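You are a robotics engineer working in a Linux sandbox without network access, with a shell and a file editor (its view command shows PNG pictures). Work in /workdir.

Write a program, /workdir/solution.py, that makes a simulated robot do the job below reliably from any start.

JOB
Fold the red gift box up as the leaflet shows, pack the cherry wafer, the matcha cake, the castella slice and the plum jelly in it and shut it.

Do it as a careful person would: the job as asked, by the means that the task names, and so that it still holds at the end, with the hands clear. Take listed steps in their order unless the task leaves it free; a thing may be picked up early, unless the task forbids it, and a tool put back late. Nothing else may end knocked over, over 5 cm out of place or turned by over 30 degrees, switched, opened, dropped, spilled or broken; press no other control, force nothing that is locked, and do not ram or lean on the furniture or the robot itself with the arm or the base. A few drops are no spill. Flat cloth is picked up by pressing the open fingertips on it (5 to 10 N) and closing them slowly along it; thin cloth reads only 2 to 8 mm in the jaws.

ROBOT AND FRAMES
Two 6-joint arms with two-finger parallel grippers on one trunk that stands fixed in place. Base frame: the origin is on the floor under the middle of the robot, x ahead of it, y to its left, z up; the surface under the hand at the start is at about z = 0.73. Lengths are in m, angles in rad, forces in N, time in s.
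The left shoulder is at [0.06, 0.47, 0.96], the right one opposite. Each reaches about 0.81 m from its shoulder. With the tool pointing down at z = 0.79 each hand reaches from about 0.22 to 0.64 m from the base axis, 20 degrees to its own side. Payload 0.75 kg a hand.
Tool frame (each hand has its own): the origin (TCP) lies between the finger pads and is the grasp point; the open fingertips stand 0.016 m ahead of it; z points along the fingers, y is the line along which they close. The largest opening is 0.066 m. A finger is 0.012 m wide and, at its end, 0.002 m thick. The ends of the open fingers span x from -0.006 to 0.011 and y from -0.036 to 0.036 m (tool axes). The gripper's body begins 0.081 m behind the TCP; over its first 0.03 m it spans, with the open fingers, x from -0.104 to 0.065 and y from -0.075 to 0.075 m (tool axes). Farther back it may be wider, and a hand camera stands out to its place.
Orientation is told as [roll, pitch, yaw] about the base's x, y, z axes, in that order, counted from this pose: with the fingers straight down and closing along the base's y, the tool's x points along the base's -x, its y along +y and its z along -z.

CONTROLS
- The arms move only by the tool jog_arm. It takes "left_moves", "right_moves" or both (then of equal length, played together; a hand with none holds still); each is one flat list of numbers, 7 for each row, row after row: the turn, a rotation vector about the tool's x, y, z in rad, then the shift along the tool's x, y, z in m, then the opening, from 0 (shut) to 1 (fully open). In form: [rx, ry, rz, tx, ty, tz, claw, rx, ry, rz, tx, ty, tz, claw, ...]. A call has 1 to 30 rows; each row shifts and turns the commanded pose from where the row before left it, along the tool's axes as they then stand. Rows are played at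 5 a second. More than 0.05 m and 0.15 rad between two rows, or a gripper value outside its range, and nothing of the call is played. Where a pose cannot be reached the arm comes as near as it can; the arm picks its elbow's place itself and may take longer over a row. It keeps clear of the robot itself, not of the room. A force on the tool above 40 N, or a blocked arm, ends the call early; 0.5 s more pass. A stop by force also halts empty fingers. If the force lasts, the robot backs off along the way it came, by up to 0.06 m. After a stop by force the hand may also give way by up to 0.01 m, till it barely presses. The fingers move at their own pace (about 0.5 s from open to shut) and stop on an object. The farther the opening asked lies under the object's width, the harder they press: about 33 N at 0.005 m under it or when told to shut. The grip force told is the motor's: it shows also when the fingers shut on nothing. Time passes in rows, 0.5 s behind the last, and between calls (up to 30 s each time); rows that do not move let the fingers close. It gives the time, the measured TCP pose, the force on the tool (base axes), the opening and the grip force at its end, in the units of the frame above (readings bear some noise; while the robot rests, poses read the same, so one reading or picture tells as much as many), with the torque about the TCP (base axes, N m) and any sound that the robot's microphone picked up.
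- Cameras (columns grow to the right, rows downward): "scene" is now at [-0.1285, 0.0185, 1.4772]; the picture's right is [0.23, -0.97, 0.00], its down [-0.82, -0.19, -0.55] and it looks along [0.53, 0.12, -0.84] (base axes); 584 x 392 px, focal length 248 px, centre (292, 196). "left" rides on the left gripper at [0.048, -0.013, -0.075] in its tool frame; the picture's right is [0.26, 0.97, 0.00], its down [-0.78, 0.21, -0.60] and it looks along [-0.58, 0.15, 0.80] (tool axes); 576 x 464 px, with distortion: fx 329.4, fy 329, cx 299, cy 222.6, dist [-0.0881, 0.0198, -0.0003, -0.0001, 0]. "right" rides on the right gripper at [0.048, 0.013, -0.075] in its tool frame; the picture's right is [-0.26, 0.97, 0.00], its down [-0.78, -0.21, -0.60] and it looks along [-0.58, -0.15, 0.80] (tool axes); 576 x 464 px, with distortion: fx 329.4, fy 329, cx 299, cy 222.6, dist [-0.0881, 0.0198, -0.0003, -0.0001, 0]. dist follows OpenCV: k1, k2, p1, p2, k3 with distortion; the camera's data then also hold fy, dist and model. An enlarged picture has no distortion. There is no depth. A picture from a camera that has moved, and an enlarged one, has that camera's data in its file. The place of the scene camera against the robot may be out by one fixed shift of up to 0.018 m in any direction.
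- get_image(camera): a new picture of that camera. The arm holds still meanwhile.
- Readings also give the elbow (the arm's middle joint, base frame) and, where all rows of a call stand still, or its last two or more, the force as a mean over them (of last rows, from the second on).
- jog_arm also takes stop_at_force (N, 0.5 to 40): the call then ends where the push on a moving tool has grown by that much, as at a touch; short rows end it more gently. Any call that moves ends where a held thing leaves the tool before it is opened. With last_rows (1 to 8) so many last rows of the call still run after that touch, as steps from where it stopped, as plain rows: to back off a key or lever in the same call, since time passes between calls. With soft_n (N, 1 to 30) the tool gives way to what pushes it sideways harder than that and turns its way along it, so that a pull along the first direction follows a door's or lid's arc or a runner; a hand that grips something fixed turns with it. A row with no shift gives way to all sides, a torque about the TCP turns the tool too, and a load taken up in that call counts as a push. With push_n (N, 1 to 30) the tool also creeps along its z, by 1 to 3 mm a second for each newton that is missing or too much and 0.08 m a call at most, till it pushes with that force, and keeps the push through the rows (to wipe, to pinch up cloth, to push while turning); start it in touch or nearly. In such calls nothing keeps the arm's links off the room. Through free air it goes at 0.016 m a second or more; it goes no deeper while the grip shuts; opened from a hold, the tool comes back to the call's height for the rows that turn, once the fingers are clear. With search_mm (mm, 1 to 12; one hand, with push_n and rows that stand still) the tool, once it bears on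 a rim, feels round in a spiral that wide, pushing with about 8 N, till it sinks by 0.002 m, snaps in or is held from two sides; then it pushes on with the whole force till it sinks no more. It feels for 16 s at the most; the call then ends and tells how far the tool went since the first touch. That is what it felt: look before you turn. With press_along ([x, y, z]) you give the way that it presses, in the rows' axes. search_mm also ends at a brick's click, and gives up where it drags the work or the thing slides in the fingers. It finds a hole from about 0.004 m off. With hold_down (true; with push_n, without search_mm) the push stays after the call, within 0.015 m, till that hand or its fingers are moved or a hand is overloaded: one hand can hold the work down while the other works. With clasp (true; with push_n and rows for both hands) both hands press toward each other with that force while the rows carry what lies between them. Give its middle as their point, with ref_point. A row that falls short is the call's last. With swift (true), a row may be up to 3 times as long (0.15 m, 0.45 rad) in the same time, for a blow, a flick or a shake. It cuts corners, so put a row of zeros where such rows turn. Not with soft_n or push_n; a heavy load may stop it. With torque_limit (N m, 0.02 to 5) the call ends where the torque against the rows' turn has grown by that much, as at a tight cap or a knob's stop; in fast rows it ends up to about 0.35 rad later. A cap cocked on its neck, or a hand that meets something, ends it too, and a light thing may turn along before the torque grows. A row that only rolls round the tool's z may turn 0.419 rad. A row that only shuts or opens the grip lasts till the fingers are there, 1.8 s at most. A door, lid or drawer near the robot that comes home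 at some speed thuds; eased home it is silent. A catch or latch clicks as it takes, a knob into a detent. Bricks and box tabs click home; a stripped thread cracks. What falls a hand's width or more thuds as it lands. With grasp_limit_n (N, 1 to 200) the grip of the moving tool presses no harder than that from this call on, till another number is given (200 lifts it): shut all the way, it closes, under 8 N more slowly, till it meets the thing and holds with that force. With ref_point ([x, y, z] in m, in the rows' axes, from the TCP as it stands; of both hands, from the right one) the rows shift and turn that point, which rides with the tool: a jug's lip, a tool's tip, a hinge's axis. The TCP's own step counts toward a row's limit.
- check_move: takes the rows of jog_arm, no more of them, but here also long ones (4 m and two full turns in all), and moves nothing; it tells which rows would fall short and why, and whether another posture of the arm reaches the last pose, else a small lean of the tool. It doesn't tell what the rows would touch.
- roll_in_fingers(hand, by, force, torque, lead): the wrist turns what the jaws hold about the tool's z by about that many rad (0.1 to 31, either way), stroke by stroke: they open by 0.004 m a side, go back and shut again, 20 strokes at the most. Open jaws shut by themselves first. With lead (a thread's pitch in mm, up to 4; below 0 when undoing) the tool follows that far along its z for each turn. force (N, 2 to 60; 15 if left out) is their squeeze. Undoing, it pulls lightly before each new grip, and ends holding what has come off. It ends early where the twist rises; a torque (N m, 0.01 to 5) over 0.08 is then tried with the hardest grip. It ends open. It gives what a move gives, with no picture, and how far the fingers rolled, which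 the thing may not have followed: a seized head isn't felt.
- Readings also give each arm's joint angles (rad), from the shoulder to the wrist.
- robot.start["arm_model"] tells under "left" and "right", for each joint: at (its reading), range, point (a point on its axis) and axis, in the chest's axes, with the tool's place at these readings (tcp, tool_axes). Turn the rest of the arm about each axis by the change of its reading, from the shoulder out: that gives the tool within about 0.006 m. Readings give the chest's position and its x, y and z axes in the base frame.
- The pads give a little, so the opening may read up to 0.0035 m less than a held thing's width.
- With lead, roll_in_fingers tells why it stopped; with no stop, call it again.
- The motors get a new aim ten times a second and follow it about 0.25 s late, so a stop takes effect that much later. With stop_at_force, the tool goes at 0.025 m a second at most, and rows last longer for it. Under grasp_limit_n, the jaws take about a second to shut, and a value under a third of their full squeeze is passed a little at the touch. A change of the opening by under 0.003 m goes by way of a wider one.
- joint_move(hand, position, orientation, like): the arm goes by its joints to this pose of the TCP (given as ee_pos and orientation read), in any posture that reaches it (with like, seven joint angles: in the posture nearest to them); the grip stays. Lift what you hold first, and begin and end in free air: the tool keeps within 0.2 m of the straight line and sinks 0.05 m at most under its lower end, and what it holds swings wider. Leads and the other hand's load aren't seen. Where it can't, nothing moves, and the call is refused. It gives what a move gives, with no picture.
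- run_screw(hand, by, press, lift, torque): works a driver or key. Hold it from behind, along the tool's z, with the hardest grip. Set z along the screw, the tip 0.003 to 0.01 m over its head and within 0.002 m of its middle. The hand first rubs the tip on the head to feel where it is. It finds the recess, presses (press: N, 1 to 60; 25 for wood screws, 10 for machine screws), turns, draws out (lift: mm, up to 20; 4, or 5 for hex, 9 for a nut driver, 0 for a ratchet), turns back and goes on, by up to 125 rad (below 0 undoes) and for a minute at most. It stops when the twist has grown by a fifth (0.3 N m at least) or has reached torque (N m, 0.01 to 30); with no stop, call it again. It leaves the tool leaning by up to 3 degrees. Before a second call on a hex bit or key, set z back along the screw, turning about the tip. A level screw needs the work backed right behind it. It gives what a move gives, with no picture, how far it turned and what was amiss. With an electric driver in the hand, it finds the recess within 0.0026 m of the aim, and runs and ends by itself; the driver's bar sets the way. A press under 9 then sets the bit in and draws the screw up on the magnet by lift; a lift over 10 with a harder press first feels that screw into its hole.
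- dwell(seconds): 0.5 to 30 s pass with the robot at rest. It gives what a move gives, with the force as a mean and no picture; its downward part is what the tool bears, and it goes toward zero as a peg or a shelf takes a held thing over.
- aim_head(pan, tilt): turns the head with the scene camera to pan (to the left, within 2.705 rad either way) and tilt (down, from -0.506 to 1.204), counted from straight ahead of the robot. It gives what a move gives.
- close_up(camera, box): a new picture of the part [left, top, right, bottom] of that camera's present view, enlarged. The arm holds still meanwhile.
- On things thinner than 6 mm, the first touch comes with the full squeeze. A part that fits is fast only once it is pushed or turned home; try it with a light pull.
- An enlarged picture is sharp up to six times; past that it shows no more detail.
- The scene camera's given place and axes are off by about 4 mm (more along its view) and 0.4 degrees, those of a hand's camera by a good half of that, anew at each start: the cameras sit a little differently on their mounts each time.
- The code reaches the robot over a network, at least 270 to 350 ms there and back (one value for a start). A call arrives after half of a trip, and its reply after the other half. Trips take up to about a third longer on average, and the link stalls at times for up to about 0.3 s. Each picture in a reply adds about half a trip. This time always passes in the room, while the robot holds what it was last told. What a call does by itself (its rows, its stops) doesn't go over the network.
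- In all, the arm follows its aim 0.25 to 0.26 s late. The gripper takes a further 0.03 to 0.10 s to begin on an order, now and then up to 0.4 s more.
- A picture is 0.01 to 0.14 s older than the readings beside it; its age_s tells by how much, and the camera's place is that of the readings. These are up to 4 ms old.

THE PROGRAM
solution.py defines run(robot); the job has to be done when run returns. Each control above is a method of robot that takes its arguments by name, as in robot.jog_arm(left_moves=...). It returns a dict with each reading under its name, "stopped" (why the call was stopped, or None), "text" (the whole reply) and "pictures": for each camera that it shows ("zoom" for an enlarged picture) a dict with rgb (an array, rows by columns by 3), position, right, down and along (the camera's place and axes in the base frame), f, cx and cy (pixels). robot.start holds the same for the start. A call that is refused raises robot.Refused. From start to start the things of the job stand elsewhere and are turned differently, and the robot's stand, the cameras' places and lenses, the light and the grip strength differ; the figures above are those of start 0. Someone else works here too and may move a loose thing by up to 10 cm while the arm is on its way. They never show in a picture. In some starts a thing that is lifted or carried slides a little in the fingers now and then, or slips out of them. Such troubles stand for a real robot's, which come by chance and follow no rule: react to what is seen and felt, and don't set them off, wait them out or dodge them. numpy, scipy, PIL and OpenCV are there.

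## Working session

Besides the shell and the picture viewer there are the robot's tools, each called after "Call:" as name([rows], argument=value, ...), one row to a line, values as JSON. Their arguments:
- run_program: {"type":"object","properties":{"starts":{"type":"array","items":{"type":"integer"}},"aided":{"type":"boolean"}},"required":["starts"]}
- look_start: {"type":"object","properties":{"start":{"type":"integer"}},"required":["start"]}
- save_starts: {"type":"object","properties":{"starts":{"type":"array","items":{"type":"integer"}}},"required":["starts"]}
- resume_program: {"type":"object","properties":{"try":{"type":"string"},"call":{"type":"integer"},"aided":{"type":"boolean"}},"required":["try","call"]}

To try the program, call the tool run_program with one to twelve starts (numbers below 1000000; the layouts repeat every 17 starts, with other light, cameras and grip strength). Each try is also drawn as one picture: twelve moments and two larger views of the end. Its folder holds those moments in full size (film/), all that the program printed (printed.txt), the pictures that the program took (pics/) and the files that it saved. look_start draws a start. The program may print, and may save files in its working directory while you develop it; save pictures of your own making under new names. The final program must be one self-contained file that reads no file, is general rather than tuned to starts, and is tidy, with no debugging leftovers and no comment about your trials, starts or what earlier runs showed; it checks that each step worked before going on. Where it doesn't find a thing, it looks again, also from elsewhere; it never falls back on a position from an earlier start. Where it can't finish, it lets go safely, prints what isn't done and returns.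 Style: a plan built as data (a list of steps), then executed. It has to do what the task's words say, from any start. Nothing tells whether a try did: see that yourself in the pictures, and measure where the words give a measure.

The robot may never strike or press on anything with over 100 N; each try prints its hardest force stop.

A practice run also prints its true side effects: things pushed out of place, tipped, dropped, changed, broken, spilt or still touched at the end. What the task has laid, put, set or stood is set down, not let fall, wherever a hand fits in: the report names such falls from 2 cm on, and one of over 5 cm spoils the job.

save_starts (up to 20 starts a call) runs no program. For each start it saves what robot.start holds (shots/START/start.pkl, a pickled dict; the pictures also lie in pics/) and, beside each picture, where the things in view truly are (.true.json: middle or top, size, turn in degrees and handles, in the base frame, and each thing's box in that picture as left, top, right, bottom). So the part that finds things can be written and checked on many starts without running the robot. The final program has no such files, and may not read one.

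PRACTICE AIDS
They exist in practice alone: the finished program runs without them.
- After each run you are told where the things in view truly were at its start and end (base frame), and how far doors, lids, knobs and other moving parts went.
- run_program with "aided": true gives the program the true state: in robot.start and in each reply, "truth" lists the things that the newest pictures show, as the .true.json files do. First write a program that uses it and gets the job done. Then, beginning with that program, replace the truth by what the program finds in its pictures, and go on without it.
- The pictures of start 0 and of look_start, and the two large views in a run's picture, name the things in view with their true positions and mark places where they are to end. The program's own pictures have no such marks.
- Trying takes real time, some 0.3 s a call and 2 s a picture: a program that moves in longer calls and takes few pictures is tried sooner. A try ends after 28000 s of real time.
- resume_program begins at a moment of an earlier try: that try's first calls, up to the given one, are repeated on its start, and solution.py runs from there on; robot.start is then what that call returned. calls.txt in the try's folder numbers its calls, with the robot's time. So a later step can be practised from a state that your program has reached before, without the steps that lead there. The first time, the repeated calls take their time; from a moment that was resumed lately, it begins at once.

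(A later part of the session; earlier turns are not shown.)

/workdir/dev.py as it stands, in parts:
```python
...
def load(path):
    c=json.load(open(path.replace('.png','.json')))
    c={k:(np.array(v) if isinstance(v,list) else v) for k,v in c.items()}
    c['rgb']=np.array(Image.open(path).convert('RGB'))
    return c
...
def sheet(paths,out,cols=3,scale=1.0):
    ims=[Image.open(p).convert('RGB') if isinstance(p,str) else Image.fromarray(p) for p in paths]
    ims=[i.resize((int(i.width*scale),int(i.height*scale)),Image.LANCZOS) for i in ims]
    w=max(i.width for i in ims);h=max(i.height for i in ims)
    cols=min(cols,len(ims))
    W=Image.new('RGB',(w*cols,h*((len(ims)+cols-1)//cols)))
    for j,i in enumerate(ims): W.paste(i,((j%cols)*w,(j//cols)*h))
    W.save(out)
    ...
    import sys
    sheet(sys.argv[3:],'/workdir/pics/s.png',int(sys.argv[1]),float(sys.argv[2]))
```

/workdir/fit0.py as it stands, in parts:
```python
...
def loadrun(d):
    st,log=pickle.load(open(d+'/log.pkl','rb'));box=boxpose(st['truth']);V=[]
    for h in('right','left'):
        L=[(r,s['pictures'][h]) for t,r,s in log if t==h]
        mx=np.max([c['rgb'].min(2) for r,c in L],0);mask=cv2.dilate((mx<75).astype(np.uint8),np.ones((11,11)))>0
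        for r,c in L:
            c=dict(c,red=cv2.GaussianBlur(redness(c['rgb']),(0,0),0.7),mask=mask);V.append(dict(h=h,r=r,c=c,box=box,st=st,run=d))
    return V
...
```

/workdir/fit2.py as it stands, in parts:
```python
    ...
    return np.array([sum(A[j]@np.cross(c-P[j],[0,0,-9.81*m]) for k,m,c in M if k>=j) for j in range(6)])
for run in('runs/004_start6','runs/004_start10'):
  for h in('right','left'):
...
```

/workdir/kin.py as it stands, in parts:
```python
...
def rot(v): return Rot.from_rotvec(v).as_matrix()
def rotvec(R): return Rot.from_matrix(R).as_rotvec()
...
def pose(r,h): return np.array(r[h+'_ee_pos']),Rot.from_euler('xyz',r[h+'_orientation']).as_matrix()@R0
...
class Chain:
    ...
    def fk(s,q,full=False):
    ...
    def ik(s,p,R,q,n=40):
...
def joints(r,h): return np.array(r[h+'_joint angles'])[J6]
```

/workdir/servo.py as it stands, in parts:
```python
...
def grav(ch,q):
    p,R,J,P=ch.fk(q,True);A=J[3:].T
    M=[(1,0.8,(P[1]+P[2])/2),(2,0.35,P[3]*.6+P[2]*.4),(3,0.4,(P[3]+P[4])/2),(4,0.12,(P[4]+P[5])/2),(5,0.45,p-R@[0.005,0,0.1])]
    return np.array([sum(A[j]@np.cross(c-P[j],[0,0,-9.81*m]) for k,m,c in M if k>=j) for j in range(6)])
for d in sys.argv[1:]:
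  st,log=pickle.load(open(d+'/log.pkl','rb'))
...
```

```bash
cd /workdir; cat > servo2.py <<'E'
import pickle,sys,glob
from kin import *
from servo import grav
np.set_printoptions(linewidth=200,suppress=True,precision=1)
for d in glob.glob('runs/005*')[:2]:
  st,log=pickle.load(open(d+'/log.pkl','rb'))
  for h in('left','right'):
    ch=Chain(st,h)
    for sem in(0,1,0.5):
      E=[];C=[]
      for i,(prev,qc,n,r,r2) in enumerate(log):
        if i%16==0: pc,Rc=ch.fk(prev[h])
        p0,Rp=ch.fk(prev[h])
        for k in range(1,n+1):
            p,R=ch.fk(prev[h]+(qc[h]-prev[h])*k/n);rv=rotvec(Rp.T@R);t=Rp.T@(p-p0);p0,Rp=p,R
            pc=pc+Rc@rot(rv*sem)@t;Rc=Rc@rot(rv)
        q=ch.ik(*pose(r,h),joints(r,h))[0];qq=ch.ik(pc,Rc,qc[h])[0];g=grav(ch,q);s=np.sign(qc[h]-prev[h])
        e=qq-q-s*(np.array([5,1.7,3.5,3,1.7,3])+1.9*abs(g))/1e3+3.25e-3*g
        E.append(e*1e3);J=ch.fk(q,True)[2];C.append(J@e*1e3)
      print(d,h,sem,np.mean(E,0),np.std(E,0),np.mean(C,0),np.std(C,0))
      if sem==0 and h=='left' and d.endswith('6'): print(np.c_[E,C,[np.sign(l[1][h]-l[0][h]) for l in log],[l[2] for l in log]][:32])
E
python3 - <<'E'
import re
s=open('/workdir/servo.py').read().replace("for d in sys.argv[1:]:","for d in (sys.argv[1:] if __name__=='__main__' else []):")
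open('/workdir/servo.py','w').write(s)
E
python3 servo2.py
```

```text
runs/005_start7 left 0 [-0.  -0.2 -0.1  1.6 -0.9 -0.1] [2.5 2.1 2.3 6.7 3.4 7.6] [ 0.1 -0.2  0.2 -1.4 -0.3  1.1] [0.5 0.7 0.6 2.5 2.5 3. ]
runs/005_start7 left 1 [ 0.8 -7.4  5.8  2.   0.7  0.2] [2.8 5.3 6.3 7.  3.5 8.1] [-1.4  0.4  1.5 -1.4 -0.3  1.1] [1.3 0.9 1.  2.5 2.5 3. ]
runs/005_start7 left 0.5 [ 0.4 -3.8  2.9  1.8 -0.1 -0. ] [2.5 3.  3.4 6.7 3.2 7.6] [-0.7  0.1  0.9 -1.4 -0.3  1.1] [0.8 0.6 0.7 2.5 2.5 3. ]
runs/005_start7 right 0 [ 1.3  0.7  0.   0.8 -2.8  0.7] [2.1 2.7 3.  7.8 3.7 8.9] [ 0.   0.6 -0.1  1.2 -0.6 -0.1] [0.7 0.8 0.9 2.8 2.4 3.4]
runs/005_start7 right 1 [ 0.6 -8.9  8.2  3.8 -0.1 -3.1] [2.7 7.8 8.5 7.8 5.9 9.3] [-2.  -0.7  1.3  1.2 -0.6 -0.1] [1.8 1.4 1.5 2.8 2.4 3.4]
runs/005_start7 right 0.5 [ 0.9 -4.1  4.1  2.3 -1.4 -1.2] [2.3 4.3 4.8 7.2 4.2 8.4] [-1.  -0.   0.6  1.2 -0.6 -0.1] [1.1 1.  1.  2.8 2.4 3.4]
runs/005_start6 left 0 [-0.5  0.3 -0.1  1.2 -1.5 -0.6] [3.5 2.7 3.2 5.9 3.6 7. ] [ 0.1 -0.2  0.  -1.4 -0.4  0.7] [0.9 0.9 0.7 2.  2.4 2.9]
[[  4.1   0.7  -4.   -7.4  -0.5   9.9   0.6  -1.4   0.6   1.4  -3.7   0.6  -1.    1.   -1.    1.    1.   -1.    5. ]
 [  3.1  -1.9  -3.   -8.4   3.1   9.1   0.1  -0.7   1.2   2.2  -2.2  -0.9   1.   -1.    1.    1.   -1.    1.    5. ]
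 [  2.5   1.9  -4.8  -0.9  -0.4   9.1   0.9  -1.6   0.5  -2.1  -0.6   5.8  -1.   -1.    1.   -1.    1.    1.    5. ]
 [ -2.9  -1.9  -0.3   5.    1.7  -6.2   0.5   0.3   0.9  -2.7   0.3   0.    1.    1.   -1.   -1.   -1.   -1.   10. ]
 [  2.2   3.4  -1.5   1.3  -2.4   1.9  -0.   -1.2  -0.8  -1.1   0.6   0.9  -1.   -1.   -1.   -1.    1.   -1.   10. ]
 [ -4.4  -1.2  -2.9   3.1   3.9  -0.9   1.3   0.5   1.2  -2.5   1.3   4.9   1.    1.    1.    1.    1.    1.    5. ]
 [  2.2  -1.6   4.2   4.1  -5.9  -3.5  -0.9  -0.6  -0.2  -3.3  -1.9  -1.8   1.    1.   -1.   -1.   -1.   -1.   10. ]
 [  0.2  -2.9  -0.5   0.9   2.3   3.3  -0.1  -0.3   1.2  -1.7   0.4   3.1  -1.   -1.    1.    1.    1.    1.   10. ]
 [ -2.1   2.2  -4.4   5.3   2.8  -7.3   0.9  -0.6   0.3  -2.4   1.4  -1.7   1.    1.   -1.   -1.   -1.   -1.    5. ]
 [ -0.6  -1.5   2.5  -1.1  -3.2   1.7   0.1   0.5   0.   -0.4  -2.1   2.   -1.    1.    1.    1.   -1.    1.    5. ]
 [ -1.2  -0.4   2.4   1.4  -3.3   0.8   0.1   0.5  -0.3  -1.3  -0.5   3.5   1.   -1.   -1.   -1.    1.    1.    5. ]
 [  2.2   4.7   0.7   1.2  -8.    3.2   0.1  -1.   -1.7  -1.8  -1.2   2.8   1.   -1.    1.   -1.    1.    1.    2. ]
 [  2.2   3.6  -3.9   2.1  -3.5   1.6   0.8  -1.9  -0.2  -3.3  -1.8   1.2  -1.    1.   -1.    1.   -1.   -1.    5. ]
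 [  0.6   2.   -0.6   1.3  -1.8   3.3   0.   -0.5  -0.5  -0.9   0.9   3.8   1.    1.    1.   -1.    1.    1.    5. ]
 [ -2.7   2.   -0.6   4.6  -3.5  -4.8   1.   -0.   -0.4  -3.2  -0.8   1.7  -1.   -1.   -1.    1.    1.   -1.   10. ]
 [ -0.9   1.7  -0.8   8.    0.1  -6.1  -0.1  -0.6  -0.3  -3.5   3.    0.2  -1.   -1.    1.   -1.   -1.    1.    2. ]
 [  1.7   3.   -3.3   3.4  -3.3   1.9   0.8  -0.8  -0.5  -0.6   0.2   4.3  -1.    1.    1.   -1.    1.    1.    5. ]
 [  5.5  -3.8   6.4  10.4  -7.  -11.1  -1.9  -0.6   0.1   2.7  -4.8  -1.7   1.   -1.    1.    1.   -1.   -1.    5. ]
 [  1.   -4.4   3.8   2.6  -6.6  -0.6   0.1   0.7   0.8   2.5  -3.4   4.5  -1.    1.   -1.    1.    1.   -1.   10. ]
 [ -0.7  -1.    3.1  12.1   5.7 -11.5  -1.1  -0.3   0.2  -5.3   2.   -2.4  -1.   -1.   -1.   -1.   -1.    1.    5. ]
 [  2.1  -1.7   0.9   3.1  -6.    1.4   0.3  -0.2   0.6   0.5  -2.    5.2   1.    1.   -1.   -1.   -1.   -1.   10. ]
 [  1.6  -1.8  -1.2  -6.8   1.    5.5  -0.4  -0.8   1.    0.   -1.1  -3.3   1.   -1.    1.    1.    1.    1.    5. ]
 [  0.8  -2.2   3.2  -2.2  -0.7   4.3  -1.    0.3  -0.    0.6   2.2   1.2  -1.   -1.   -1.   -1.   -1.   -1.    5. ]
 [  1.1  -1.5  -2.   -4.    3.5   0.7  -0.3  -1.2   1.3  -1.7  -2.2  -5.9   1.    1.    1.    1.    1.    1.   10. ]
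 [  2.5  -4.1   2.1   5.   -4.8   4.   -0.1  -0.5   1.4  -2.4   0.1   7.3   1.   -1.    1.   -1.    1.   -1.    2. ]
 [  0.9   0.3   0.7   7.5   0.7  -9.5  -0.4  -0.6   0.   -1.6  -2.1  -2.6  -1.   -1.   -1.    1.    1.    1.   10. ]
 [ -3.8   1.6  -7.4 -18.6   7.4  20.8   1.5  -0.    0.9  -2.3   5.1  -0.    1.    1.   -1.   -1.   -1.    1.    5. ]
 [  1.8  -0.5   2.8   4.9   1.1  -0.8  -1.3  -0.5  -0.3  -2.1   3.8   0.4  -1.    1.   -1.    1.    1.   -1.    5. ]
 [  6.8  -0.4   2.1   5.6  -1.2  -5.6  -2.3  -2.5  -0.2   0.1  -0.7  -5.8  -1.   -1.    1.    1.   -1.   -1.    2. ]
 [ -0.8   2.1  -2.3   0.5   3.3   4.6   0.3  -0.4  -0.2  -3.6   4.6   2.1   1.   -1.    1.   -1.    1.    1.    5. ]
 [  0.3   4.   -9.  -20.7   0.9  19.9   1.3  -0.9  -0.    2.7   1.   -1.7   1.    1.   -1.   -1.   -1.    1.    2. ]
 [  4.3  -0.5   1.4   4.    1.3   0.3  -1.8  -1.7   0.1  -2.6   3.   -1.9  -1.    1.    1.   -1.    1.   -1.    2. ]]
runs/005_start6 left 1 [ 0.3 -6.9  5.7  1.6  0.1 -0.3] [3.8 5.9 7.  6.  3.6 7.5] [-1.5  0.4  1.3 -1.4 -0.5  0.7] [1.7 1.2 1.1 1.9 2.4 2.9]
runs/005_start6 left 0.5 [-0.1 -3.3  2.8  1.4 -0.7 -0.5] [3.5 3.7 4.4 5.8 3.4 7. ] [-0.7  0.1  0.7 -1.4 -0.4  0.7] [1.2 0.9 0.8 1.9 2.4 2.9]
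runs/005_start6 right 0 [ 0.8  0.7  0.  -0.1 -2.6  1.5] [2.3 2.7 3.3 7.  3.3 7.8] [ 0.1  0.5 -0.2  1.1 -0.7 -0.4] [0.7 0.7 1.  2.1 2.5 3. ]
runs/005_start6 right 1 [ 0.1 -8.9  8.2  2.9  0.1 -2.4] [2.6 8.5 8.4 7.5 5.7 8.4] [-1.9 -0.8  1.3  1.1 -0.6 -0.4] [1.8 1.5 1.6 2.1 2.6 3. ]
runs/005_start6 right 0.5 [ 0.4 -4.1  4.1  1.4 -1.3 -0.4] [2.3 4.9 4.8 6.6 3.9 7.3] [-0.9 -0.2  0.5  1.1 -0.6 -0.4] [1.1 1.  1.1 2.1 2.6 3. ]
```

```bash
mkdir -p /workdir/src; cd /workdir/src; cat > a_geometry.py <<'E'
import cv2
import numpy as np
from scipy.ndimage import map_coordinates
from scipy.spatial.transform import Rotation

MM = 0.001
TABLE = 0.730                       # height of the table top
CARD = 3 * MM                       # thickness of the card
UP = np.array([0.0, 0.0, 1.0])
HANDS = ("left", "right")
SIDE = {"left": 1, "right": -1}


class Trouble(Exception):
    """A step could not be done."""


# ---------------------------------------------------------------- geometry

def vec(*a):
    return np.array(a, float)


def unit(v):
    v = np.asarray(v, float)
    return v / np.linalg.norm(v)


def turn(v):
    """Rotation matrix of a rotation vector."""
    return cv2.Rodrigues(np.asarray(v, float))[0]


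def turn_of(m):
    """Rotation vector of a rotation matrix."""
    return Rotation.from_matrix(m).as_rotvec()


def axes(z, y):
    """Tool axes with the fingers along z, closing as nearly along y as can be."""
    z = unit(z)
    y = unit(np.asarray(y, float) - z * (z @ np.asarray(y, float)))
    return np.stack([np.cross(y, z), y, z], 1)


def sind(a):
    return np.sin(np.radians(a))


def cosd(a):
    return np.cos(np.radians(a))


def wrap(a, period=2 * np.pi):
    return (a + period / 2) % period - period / 2


def solve(residual, x, step, rounds=4):
    """Gauss-Newton least squares; gives the solution and its information matrix."""
    x = np.array(x, float)
    step = np.broadcast_to(step, x.shape)
    for _ in range(rounds):
        r = residual(x)
        jac = np.stack([(residual(x + d) - r) / s for d, s in zip(np.diag(step), step)], 1)
        x = x - np.linalg.lstsq(jac, r, rcond=None)[0]
    return x, jac.T @ jac


DOWNWARD = axes(-UP, (0, 1, 0))
E
cat > b_arm.py <<'E'
from a_geometry import *  # DEV
# -------------------------------------------------------------------- arms

JOINTS = [0, 1, 3, 4, 5, 6]                             # the model's third joint is fixed
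STIFFNESS = vec(43, 265, 227, 10, 37, 10)               # N m / rad of the joint servos
FRICTION = vec(5.0, 1.7, 3.5, 3.0, 1.7, 3.0) * 1e-3     # rad of lag without load
LOAD_FRICTION = 1.9e-3                                  # further rad of lag for each N m
SAG = 3.25e-3                                           # rad for each N m of weight
TIP = vec(0.0015, 0, 0.016)                             # middle of the fingers' ends, tool axes
JAW = 0.066                                             # widest opening
ROW = 0.2                                               # seconds


class Way:
    """A waypoint: fingertip place, tool axes, opening (m) and the force to bear there."""

    def __init__(self, p, rot, gap=0.0, force=(0, 0, 0), speed=0.15):
        self.p, self.rot, self.gap = np.array(p, float), rot, gap
        self.force, self.speed = np.array(force, float), speed

    def but(self, shift=0.0, **changes):
        fields = dict(p=self.p + shift, rot=self.rot, gap=self.gap, force=self.force, speed=self.speed)
        return Way(**{**fields, **changes})

    def towards(self, other, s):
        return Way(self.p + s * (other.p - self.p),
                   turn(s * turn_of(other.rot @ self.rot.T)) @ self.rot,
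                   self.gap + s * (other.gap - self.gap),
                   self.force + s * (other.force - self.force), other.speed)

    def rows_to(self, other):
        need = max(np.linalg.norm(other.p - self.p) / (other.speed * ROW),
                   np.linalg.norm(turn_of(other.rot @ self.rot.T)) / 0.11,
                   np.linalg.norm(other.force - self.force) / 3.0,
                   abs(other.gap - self.gap) / 0.02)
        return max(1, int(np.ceil(need - 1e-6)))


class Arm:
    """One arm: its chain, its calibration, and commands that make up for friction and sag."""

    def __init__(self, start, name):
        model, chest = start["arm_model"][name], np.array(start["chest position"])
        self.name, self.side = name, SIDE[name]
        self.zero = np.array(model["at"])[JOINTS]
        self.limits = np.array(model["range"])[JOINTS]
        self.points = np.array(model["point"])[JOINTS] + chest
        self.hinges = np.array([unit(a) for a in np.array(model["axis"])[JOINTS]])
        self.tcp = np.array(model["tcp"]) + chest
        self.tool = Rotation.from_matrix(np.array(model["tool_axes"]).T).as_matrix()
        self.shoulder = self.points[1]
        self.error = np.zeros(15)       # joint zeros, base shift, camera shift, camera turn
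        self.read(start)
        self.settle(*self.chain(self.q)[:2], self.width)

    def chain(self, q):
        """TCP, tool axes, Jacobian and joint places at these joint angles."""
        rot, shift, places, hinges = np.eye(3), np.zeros(3), [], []
        for hinge, point, angle in zip(self.hinges, self.points, q - self.zero):
            places.append(rot @ point + shift)
            hinges.append(rot @ hinge)
            step = turn(hinge * angle)
            shift = shift + rot @ (point - step @ point)
            rot = rot @ step
        tcp, places, hinges = rot @ self.tcp + shift, np.array(places), np.array(hinges)
        return tcp, rot @ self.tool, np.vstack([np.cross(hinges, tcp - places).T, hinges.T]), places

    def invert(self, tcp, rot, q):
        """Joint angles near q for a pose, and by how much they miss it."""
        weight = vec(1, 1, 1, 0.2, 0.2, 0.2)
        for _ in range(60):
            p, r, jac, _ = self.chain(q)
            miss = weight * np.r_[tcp - p, turn_of(rot @ r.T)]
            if np.abs(miss).max() < 2e-5:
                break
            jac = jac * weight[:, None]
            step = jac.T @ np.linalg.solve(jac @ jac.T + 1e-5 * np.eye(6), miss)
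            q = np.clip(q + step * min(1.0, 0.3 / np.abs(step).max()), *self.limits.T)
        return q, np.linalg.norm(miss)

    def weight_torque(self, q):
        tcp, rot, jac, at = self.chain(q)
        masses = vec(0, 0.8, 0.35, 0.4, 0.12, 0.45)
        centres = np.array([at[0], (at[1] + at[2]) / 2, 0.4 * at[2] + 0.6 * at[3], (at[3] + at[4]) / 2,
                            (at[4] + at[5]) / 2, tcp - rot @ vec(0.005, 0, 0.1)])
        return np.array([jac[3:, j] @ np.cross(masses[j:] @ (centres[j:] - at[j]), -9.81 * UP)
                         for j in range(6)])

    def read(self, reply):
        rot = Rotation.from_euler("xyz", reply[self.name + "_orientation"]).as_matrix() @ DOWNWARD
        self.q = self.invert(np.array(reply[self.name + "_ee_pos"]), rot,
                             np.array(reply[self.name + "_joint angles"])[JOINTS])[0]
        self.width = reply[self.name + "_width"]
        self.felt = np.array(reply[self.name + "_ft_force"])

    def settle(self, tcp, rot, gap):
        """Take this commanded pose as the one that the next rows start from."""
        self.command, self.aim, self.sense = (tcp, rot), self.q, np.zeros(6)
        self.way = Way(*self.tip(), gap)

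    def true_tool(self, q, error=None):
        error = self.error if error is None else error
        tcp, rot = self.chain(q + error[:6])[:2]
        return tcp + error[6:9], rot

    def tip(self):
        """Where the fingertips truly are, and the tool's true axes."""
        tcp, rot = self.true_tool(self.q)
        return tcp + rot @ TIP, rot

    def joints_for(self, way, near):
        q, miss = self.invert(way.p - way.rot @ TIP - self.error[6:9], way.rot, near + self.error[:6])
        return q - self.error[:6], miss

    def row(self, way):
        """The jog row that brings the fingertips to this waypoint."""
        q, miss = self.joints_for(way, self.aim)
        if miss > 4 * MM:
            raise Trouble("the %s hand cannot reach %s" % (self.name, np.round(way.p, 3)))
        self.sense = np.clip(self.sense + (q - self.aim) / 1e-3, -1, 1)
        self.aim, self.way = q, way
        _, rot, jac, _ = self.chain(q)
        push = jac.T @ np.r_[way.force, np.cross(rot @ TIP, way.force)]
        weight = self.weight_torque(q)
        lead = self.sense * (FRICTION + LOAD_FRICTION * np.abs(weight)) - SAG * weight + push / STIFFNESS
        tcp, rot = self.chain(np.clip(q + lead, *self.limits.T))[:2]
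        last_tcp, last_rot = self.command
        spin, shift = turn_of(last_rot.T @ rot), last_rot.T @ (tcp - last_tcp)
        spin *= min(1.0, 0.148 / (np.linalg.norm(spin) + 1e-9))
        shift *= min(1.0, 0.049 / (np.linalg.norm(shift) + 1e-9))
        self.command = (last_tcp + last_rot @ shift, last_rot @ turn(spin))
        return [float(a) for a in (*spin, *shift, np.clip(way.gap / JAW, 0, 1))]


class Hands:
    """Both arms, moved along waypoints."""

    def __init__(self, robot):
        self.robot = robot
        self.arms = {name: Arm(robot.start, name) for name in HANDS}
        self.heard = ""

    def __getitem__(self, name):
        return self.arms[name]

    def take(self, reply):
        for arm in self.arms.values():
            arm.read(reply)
        self.heard += " ".join(line for line in reply["text"].splitlines() if "sound" in line)
        self.reply = reply
        return reply

    def move(self, paths, **options):
        """Follow a list of waypoints with each hand named; equally long lists run in step."""
        paths = {name: [path] if isinstance(path, Way) else list(path) for name, path in paths.items()}
        length = max(map(len, paths.values()))
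        last = {name: self[name].way for name in paths}
        fine = {name: [] for name in paths}
        for k in range(length):
            goal = {name: path[min(k, len(path) - 1)] for name, path in paths.items()}
            n = max(last[name].rows_to(goal[name]) for name in paths)
            for name in paths:
                fine[name] += [last[name].towards(goal[name], (i + 1) / n) for i in range(n)]
            last = goal
        total = len(next(iter(fine.values())))
        for k in range(0, total, 30):
            before = {name: dict(vars(self[name])) for name in paths}
            try:
                rows = {name + "_moves": [a for way in ways[k:k + 30] for a in self[name].row(way)]
                        for name, ways in fine.items()}
            except Trouble:
                for name in paths:
                    vars(self[name]).update(before[name])
                raise
            reply = self.take(self.robot.jog_arm(**rows, **options))
            if reply["stopped"]:
                for name in paths:
                    arm = self[name]
                    arm.settle(*arm.chain(arm.q)[:2], arm.way.gap)
                return reply["stopped"]
        return None

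    def swing(self, name, way, like):
        """Go by the joints, through free air, to the posture nearest to `like`."""
        arm = self[name]
        q, miss = arm.joints_for(way, np.array(like, float))
        if miss > 4 * MM:
            raise Trouble("the %s hand cannot reach %s" % (name, np.round(way.p, 3)))
        tcp, rot = arm.chain(q)[:2]
        self.take(self.robot.joint_move(
            hand=name, position=tcp.tolist(), like=np.insert(q, 2, 0.0).tolist(),
            orientation=Rotation.from_matrix(rot @ DOWNWARD).as_euler("xyz").tolist()))
        arm.settle(tcp, rot, arm.way.gap)
E
cat > c_vision.py <<'E'
from b_arm import *  # DEV
# ----------------------------------------------------------------- cameras

class View:
    """A picture with its camera."""

    def __init__(self, picture):
        self.rgb = np.asarray(picture["rgb"])
        self.place = np.array(picture["position"], float)
        self.rot = Rotation.from_matrix(np.stack([picture[k] for k in ("right", "down", "along")], 1)).as_matrix()
        self.focal = vec(picture["f"], picture.get("fy", picture["f"]))
        self.centre = vec(picture["cx"], picture["cy"])
        self.dist = np.array(picture.get("dist", np.zeros(5)), float)
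        self.told = (self.place, self.rot)
        self.size = vec(self.rgb.shape[1], self.rgb.shape[0])
        self.hidden = np.zeros(self.rgb.shape[:2], bool)
        rgb = cv2.GaussianBlur(self.rgb.astype(np.float32), (0, 0), 0.7)
        self.red = rgb[..., 0] - rgb[..., 1:].max(2)
        self.smooth = rgb

    def project(self, points, pose=None):
        place, rot = pose or (self.place, self.rot)
        local = (np.asarray(points) - place) @ rot
        flat = local[..., :2] / np.maximum(local[..., 2:], 1e-3)
        r2 = np.minimum((flat ** 2).sum(-1, keepdims=True), 3.0)
        return self.centre + self.focal * flat * (1 + self.dist[0] * r2 + self.dist[1] * r2 ** 2)

    def rays(self, pixels):
        bent = (np.asarray(pixels, float) - self.centre) / self.focal
        flat = bent
        for _ in range(8):
            r2 = (flat ** 2).sum(-1, keepdims=True)
            flat = bent / (1 + self.dist[0] * r2 + self.dist[1] * r2 ** 2)
        return np.concatenate([flat, np.ones_like(flat[..., :1])], -1) @ self.rot.T

    def on_level(self, pixels, z):
        rays = self.rays(pixels)
        return self.place + rays * (z - self.place[2]) / rays[..., 2:]

    def sample(self, image, pixels, outside=np.nan):
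        return map_coordinates(image, [pixels[..., 1] - 0.5, pixels[..., 0] - 0.5], order=1, cval=outside)

    def shows(self, pixels):
        inside = ((pixels > 2) & (pixels < self.size - 2)).all(-1)
        at = np.clip(pixels, 0, self.size - 1).astype(int)
        return inside & ~self.hidden[at[..., 1], at[..., 0]]

    def card(self):
        """Mask of what has the card's red."""
        r, g, b = np.moveaxis(self.smooth, 2, 0)
        return (self.red > 0.27 * r) & (r > 45) & (g - b < 0.3 * (r - b))


def nudged(pose, change):
    return pose[0] + change[:3], turn(change[3:]) @ pose[1]


def find_edges(view, pixels, normals, reach):
    """Along each outward normal, where red ends: the pixel, and whether there is such an edge."""
    steps = np.arange(-reach - 2, reach + 2.1, 0.5)
    profile = view.sample(view.red, pixels[:, None] + steps[:, None] * normals[:, None])
    drop, steps = np.nan_to_num(profile[:, :-4] - profile[:, 4:]), steps[2:-2]
    best, each = np.argmax(drop * (1 - 0.3 * np.abs(steps) / reach), 1), np.arange(len(pixels))
    near = np.clip(best[:, None] + np.arange(-3, 4), 0, len(steps) - 1)
    weight = np.maximum(drop[each[:, None], near], 0) ** 2 + 1e-9
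    found = pixels + normals * ((weight * steps[near]).sum(1) / weight.sum(1))[:, None]
    return found, (drop[each, best] > 22) & view.shows(found)


# --------------------------------------------------------------- the blank

# Half of the flat blank's outline and one of its slots, in mm: u across, v from the floor's middle to the lid.
OUTLINE = np.array([
    (70.8, 323.3), (82.4, 283.7), (87.9, 283.8), (88, 276.7), (127.3, 261.1), (127.3, 180.3), (118.7, 163.3),
    (108.6, 148.7), (99.6, 140.4), (93.4, 137.4), (87.9, 136.7), (87.9, 130.8), (91.7, 130.8), (91.7, 81),
    (95.1, 79), (95.1, 134.1), (127.9, 134.1), (138, 113.9), (138, 79), (139.9, 79), (139.9, -79), (138, -79),
    (138, -118.5), (128.1, -138.6), (95.2, -138.6), (95.2, -79), (92.5, -81), (93.4, -130), (89.3, -130),
    (86.3, -183.2), (68, -183.2), (66, -186.3), (34, -186.3), (32, -183.2)]) * MM
SLOT = np.array([(32.1, -72.9), (68.9, -72.9), (68.9, -77.5), (32.1, -77.5)]) * MM
BLANK = np.vstack([OUTLINE, OUTLINE[::-1] * (-1, 1)])


def along_edges(rings, pitch=5 * MM):
    """Points along closed polygons, with the outward normal at each."""
    points, normals = [], []
    for ring in rings:
        for a, b in zip(ring, np.roll(ring, -1, 0)):
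            n = int(np.linalg.norm(b - a) / pitch + 0.1)
            d = unit(b - a)
            points += [a + (b - a) * (k + 0.5) / n for k in range(n)]
            normals += [(-d[1], d[0])] * n
    return np.array(points), np.array(normals)


RIM, RIM_OUT = along_edges([BLANK, SLOT[::-1], SLOT * (-1, 1)])


def laid(place, flat, z=TABLE + CARD):
    """Points of the flat blank lying at place = (x, y, yaw)."""
    c, s = np.cos(place[2]), np.sin(place[2])
    return np.stack([place[0] + c * flat[..., 0] - s * flat[..., 1],
                     place[1] + s * flat[..., 0] + c * flat[..., 1], z + 0 * flat[..., 0]], -1)


def match_blank(view, pose, place, reach):
    """Match the blank's rim to edges in the picture: the rim points, their pixels, normals, and the count in view."""
    pixels = view.project(laid(place, RIM), pose)
    tangent = view.project(laid(place, RIM + RIM_OUT[:, ::-1] * (MM, -MM)), pose) - pixels
    outward = view.project(laid(place, RIM + RIM_OUT * MM), pose) - pixels
    normals = tangent[:, ::-1] * (-1, 1) / (np.linalg.norm(tangent, axis=1, keepdims=True) + 1e-9)
    normals *= np.sign((normals * outward).sum(1, keepdims=True))
    found, good = find_edges(view, pixels, normals, reach)
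    rays = laid(place, RIM) - pose[0]
    ahead = rays @ pose[1][:, 2] > 0.6 * np.linalg.norm(rays, axis=1)
    good &= ahead
    return RIM[good], found[good], normals[good], (view.shows(pixels) & ahead).sum()


def fit_blank(view, model, x, spread, reaches):
    """Fit x, for which model(x) gives the camera's pose and the blank's place, to the blank's rim.

    Gives x, its information matrix, the number of rim points that agree, and their share of those in view."""
    first = np.array(x, float)
    for reach in reaches:
        rim, found, normals, seen = match_blank(view, *model(x), reach)
        if len(rim) < 12:
            return first, np.zeros((len(first),) * 2), 0, 0.0

        def gaps(x):
            pose, place = model(x)
            return ((view.project(laid(place, rim), pose) - found) * normals).sum(1)

        for _ in range(3):
            weight = 1 / np.hypot(max(0.4, reach / 5), gaps(x))
            x, info = solve(lambda x: np.r_[weight * gaps(x), (x - first) / spread], x, 1e-5, 1)
    agree = (np.abs(gaps(x)) < 1.0).sum()
    return x, info, agree, agree / max(seen, 1)


def rough_blank(view):
    """Place of the flat blank, from the overlap of its shape with the red on the table."""
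    cell = 4 * MM
    xs, ys = np.arange(0.05, 0.95, cell), np.arange(-0.65, 0.65, cell)
    grid = np.stack([*np.meshgrid(xs, ys), np.full((len(ys), len(xs)), TABLE + CARD)], -1)
    red = view.sample(view.card().astype(np.float32), view.project(grid), 0.0)
    half, best = 85, (0.0, None)
    red = cv2.copyMakeBorder(red, half, half, half, half, cv2.BORDER_CONSTANT)
    for yaw in np.radians(np.arange(0, 360, 3)):
        shape = np.zeros((2 * half + 1,) * 2, np.float32)
        cv2.fillPoly(shape, [np.round(laid((0, 0, yaw), BLANK)[:, :2] / cell + half).astype(np.int32)], 1.0)
        shape = (2 * shape - cv2.dilate(shape, np.ones((9, 9)))) / shape.sum()
        _, score, _, at = cv2.minMaxLoc(cv2.matchTemplate(red, shape, cv2.TM_CCORR))
        if score > best[0]:
            best = (score, vec(xs[at[0]], ys[at[1]], yaw))
    return best[1] if best[0] > 0.6 else None
E
cd /workdir; cat > tipcal.py <<'E'
import sys,pickle;sys.path.insert(0,'src')
from c_vision import *
from PIL import Image
ims=[]
for run in ('runs/004_start6','runs/004_start10'):
  st,log=pickle.load(open(run+'/log.pkl','rb'))
  for h in HANDS:
    L=[s['pictures'][h]['rgb'] for t,r,s in log if t==h]
    m=np.percentile(np.array(L),70,axis=0).astype(np.uint8)
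    ims.append(cv2.resize(m[100:260,130:470],None,fx=2.5,fy=2.5,interpolation=cv2.INTER_CUBIC))
    if run.endswith('6'):
      mx=np.max([c.max(2) for c in L],0);cs,_=cv2.findContours(cv2.morphologyEx((mx<110).astype(np.uint8),cv2.MORPH_CLOSE,np.ones((9,9))),cv2.RETR_EXTERNAL,cv2.CHAIN_APPROX_SIMPLE)
      for c in cs:
        if cv2.contourArea(c)>2000: print(h,cv2.approxPolyDP(c,3,True)[:,0].tolist())
    v=View(log[[t for t,r,s in log].index(h)][2]['pictures'][h]);r=log[[t for t,r,s in log].index(h)][1]
    a=Arm(st,h);a.read(r);p,R=a.chain(a.q)[:2];print('cam',np.round(R.T@(v.place-p),4),np.round(R.T@v.rot,3).T.tolist())
    for x in(-0.005,0.005):
      for y in(-0.033,0.033):
        q=(v.project(p+R@[x,y,0.016])-[130,100])*2.5;cv2.circle(ims[-1],tuple(q.astype(int)),3,(0,255,0),-1)
import dev;dev.sheet(ims,'pics/s.png',2)
E
python3 tipcal.py
```

```text
left [[401, 182], [389, 208], [433, 463], [575, 463], [575, 407], [525, 437], [515, 436], [497, 371], [462, 302], [462, 294], [471, 293], [516, 343], [575, 360], [575, 280]]
left [[189, 131], [0, 152], [0, 262], [33, 263], [33, 271], [0, 300], [0, 394], [5, 395], [28, 428], [90, 312], [118, 295], [187, 161]]
cam [ 0.0475 -0.0143 -0.0744] [[0.256, 0.967, 0.008], [-0.771, 0.209, -0.601], [-0.583, 0.148, 0.799]]
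right [[195, 180], [0, 291], [0, 367], [77, 344], [124, 293], [133, 294], [133, 302], [96, 377], [80, 438], [69, 440], [0, 399], [0, 463], [155, 463], [157, 427], [164, 409], [172, 408], [207, 209]]
right [[409, 126], [411, 157], [541, 410], [549, 412], [548, 424], [558, 438], [563, 438], [564, 424], [575, 428], [575, 268], [570, 267], [570, 259], [575, 258], [575, 141]]
cam [ 0.0487  0.0128 -0.0755] [[-0.256, 0.967, -0.001], [-0.775, -0.206, -0.597], [-0.577, -0.152, 0.802]]
cam [ 0.0485 -0.0124 -0.0744] [[0.256, 0.967, -0.002], [-0.776, 0.204, -0.597], [-0.577, 0.154, 0.802]]
cam [ 0.0477  0.0133 -0.0765] [[-0.25, 0.968, -0.0], [-0.776, -0.201, -0.598], [-0.579, -0.15, 0.801]]
```

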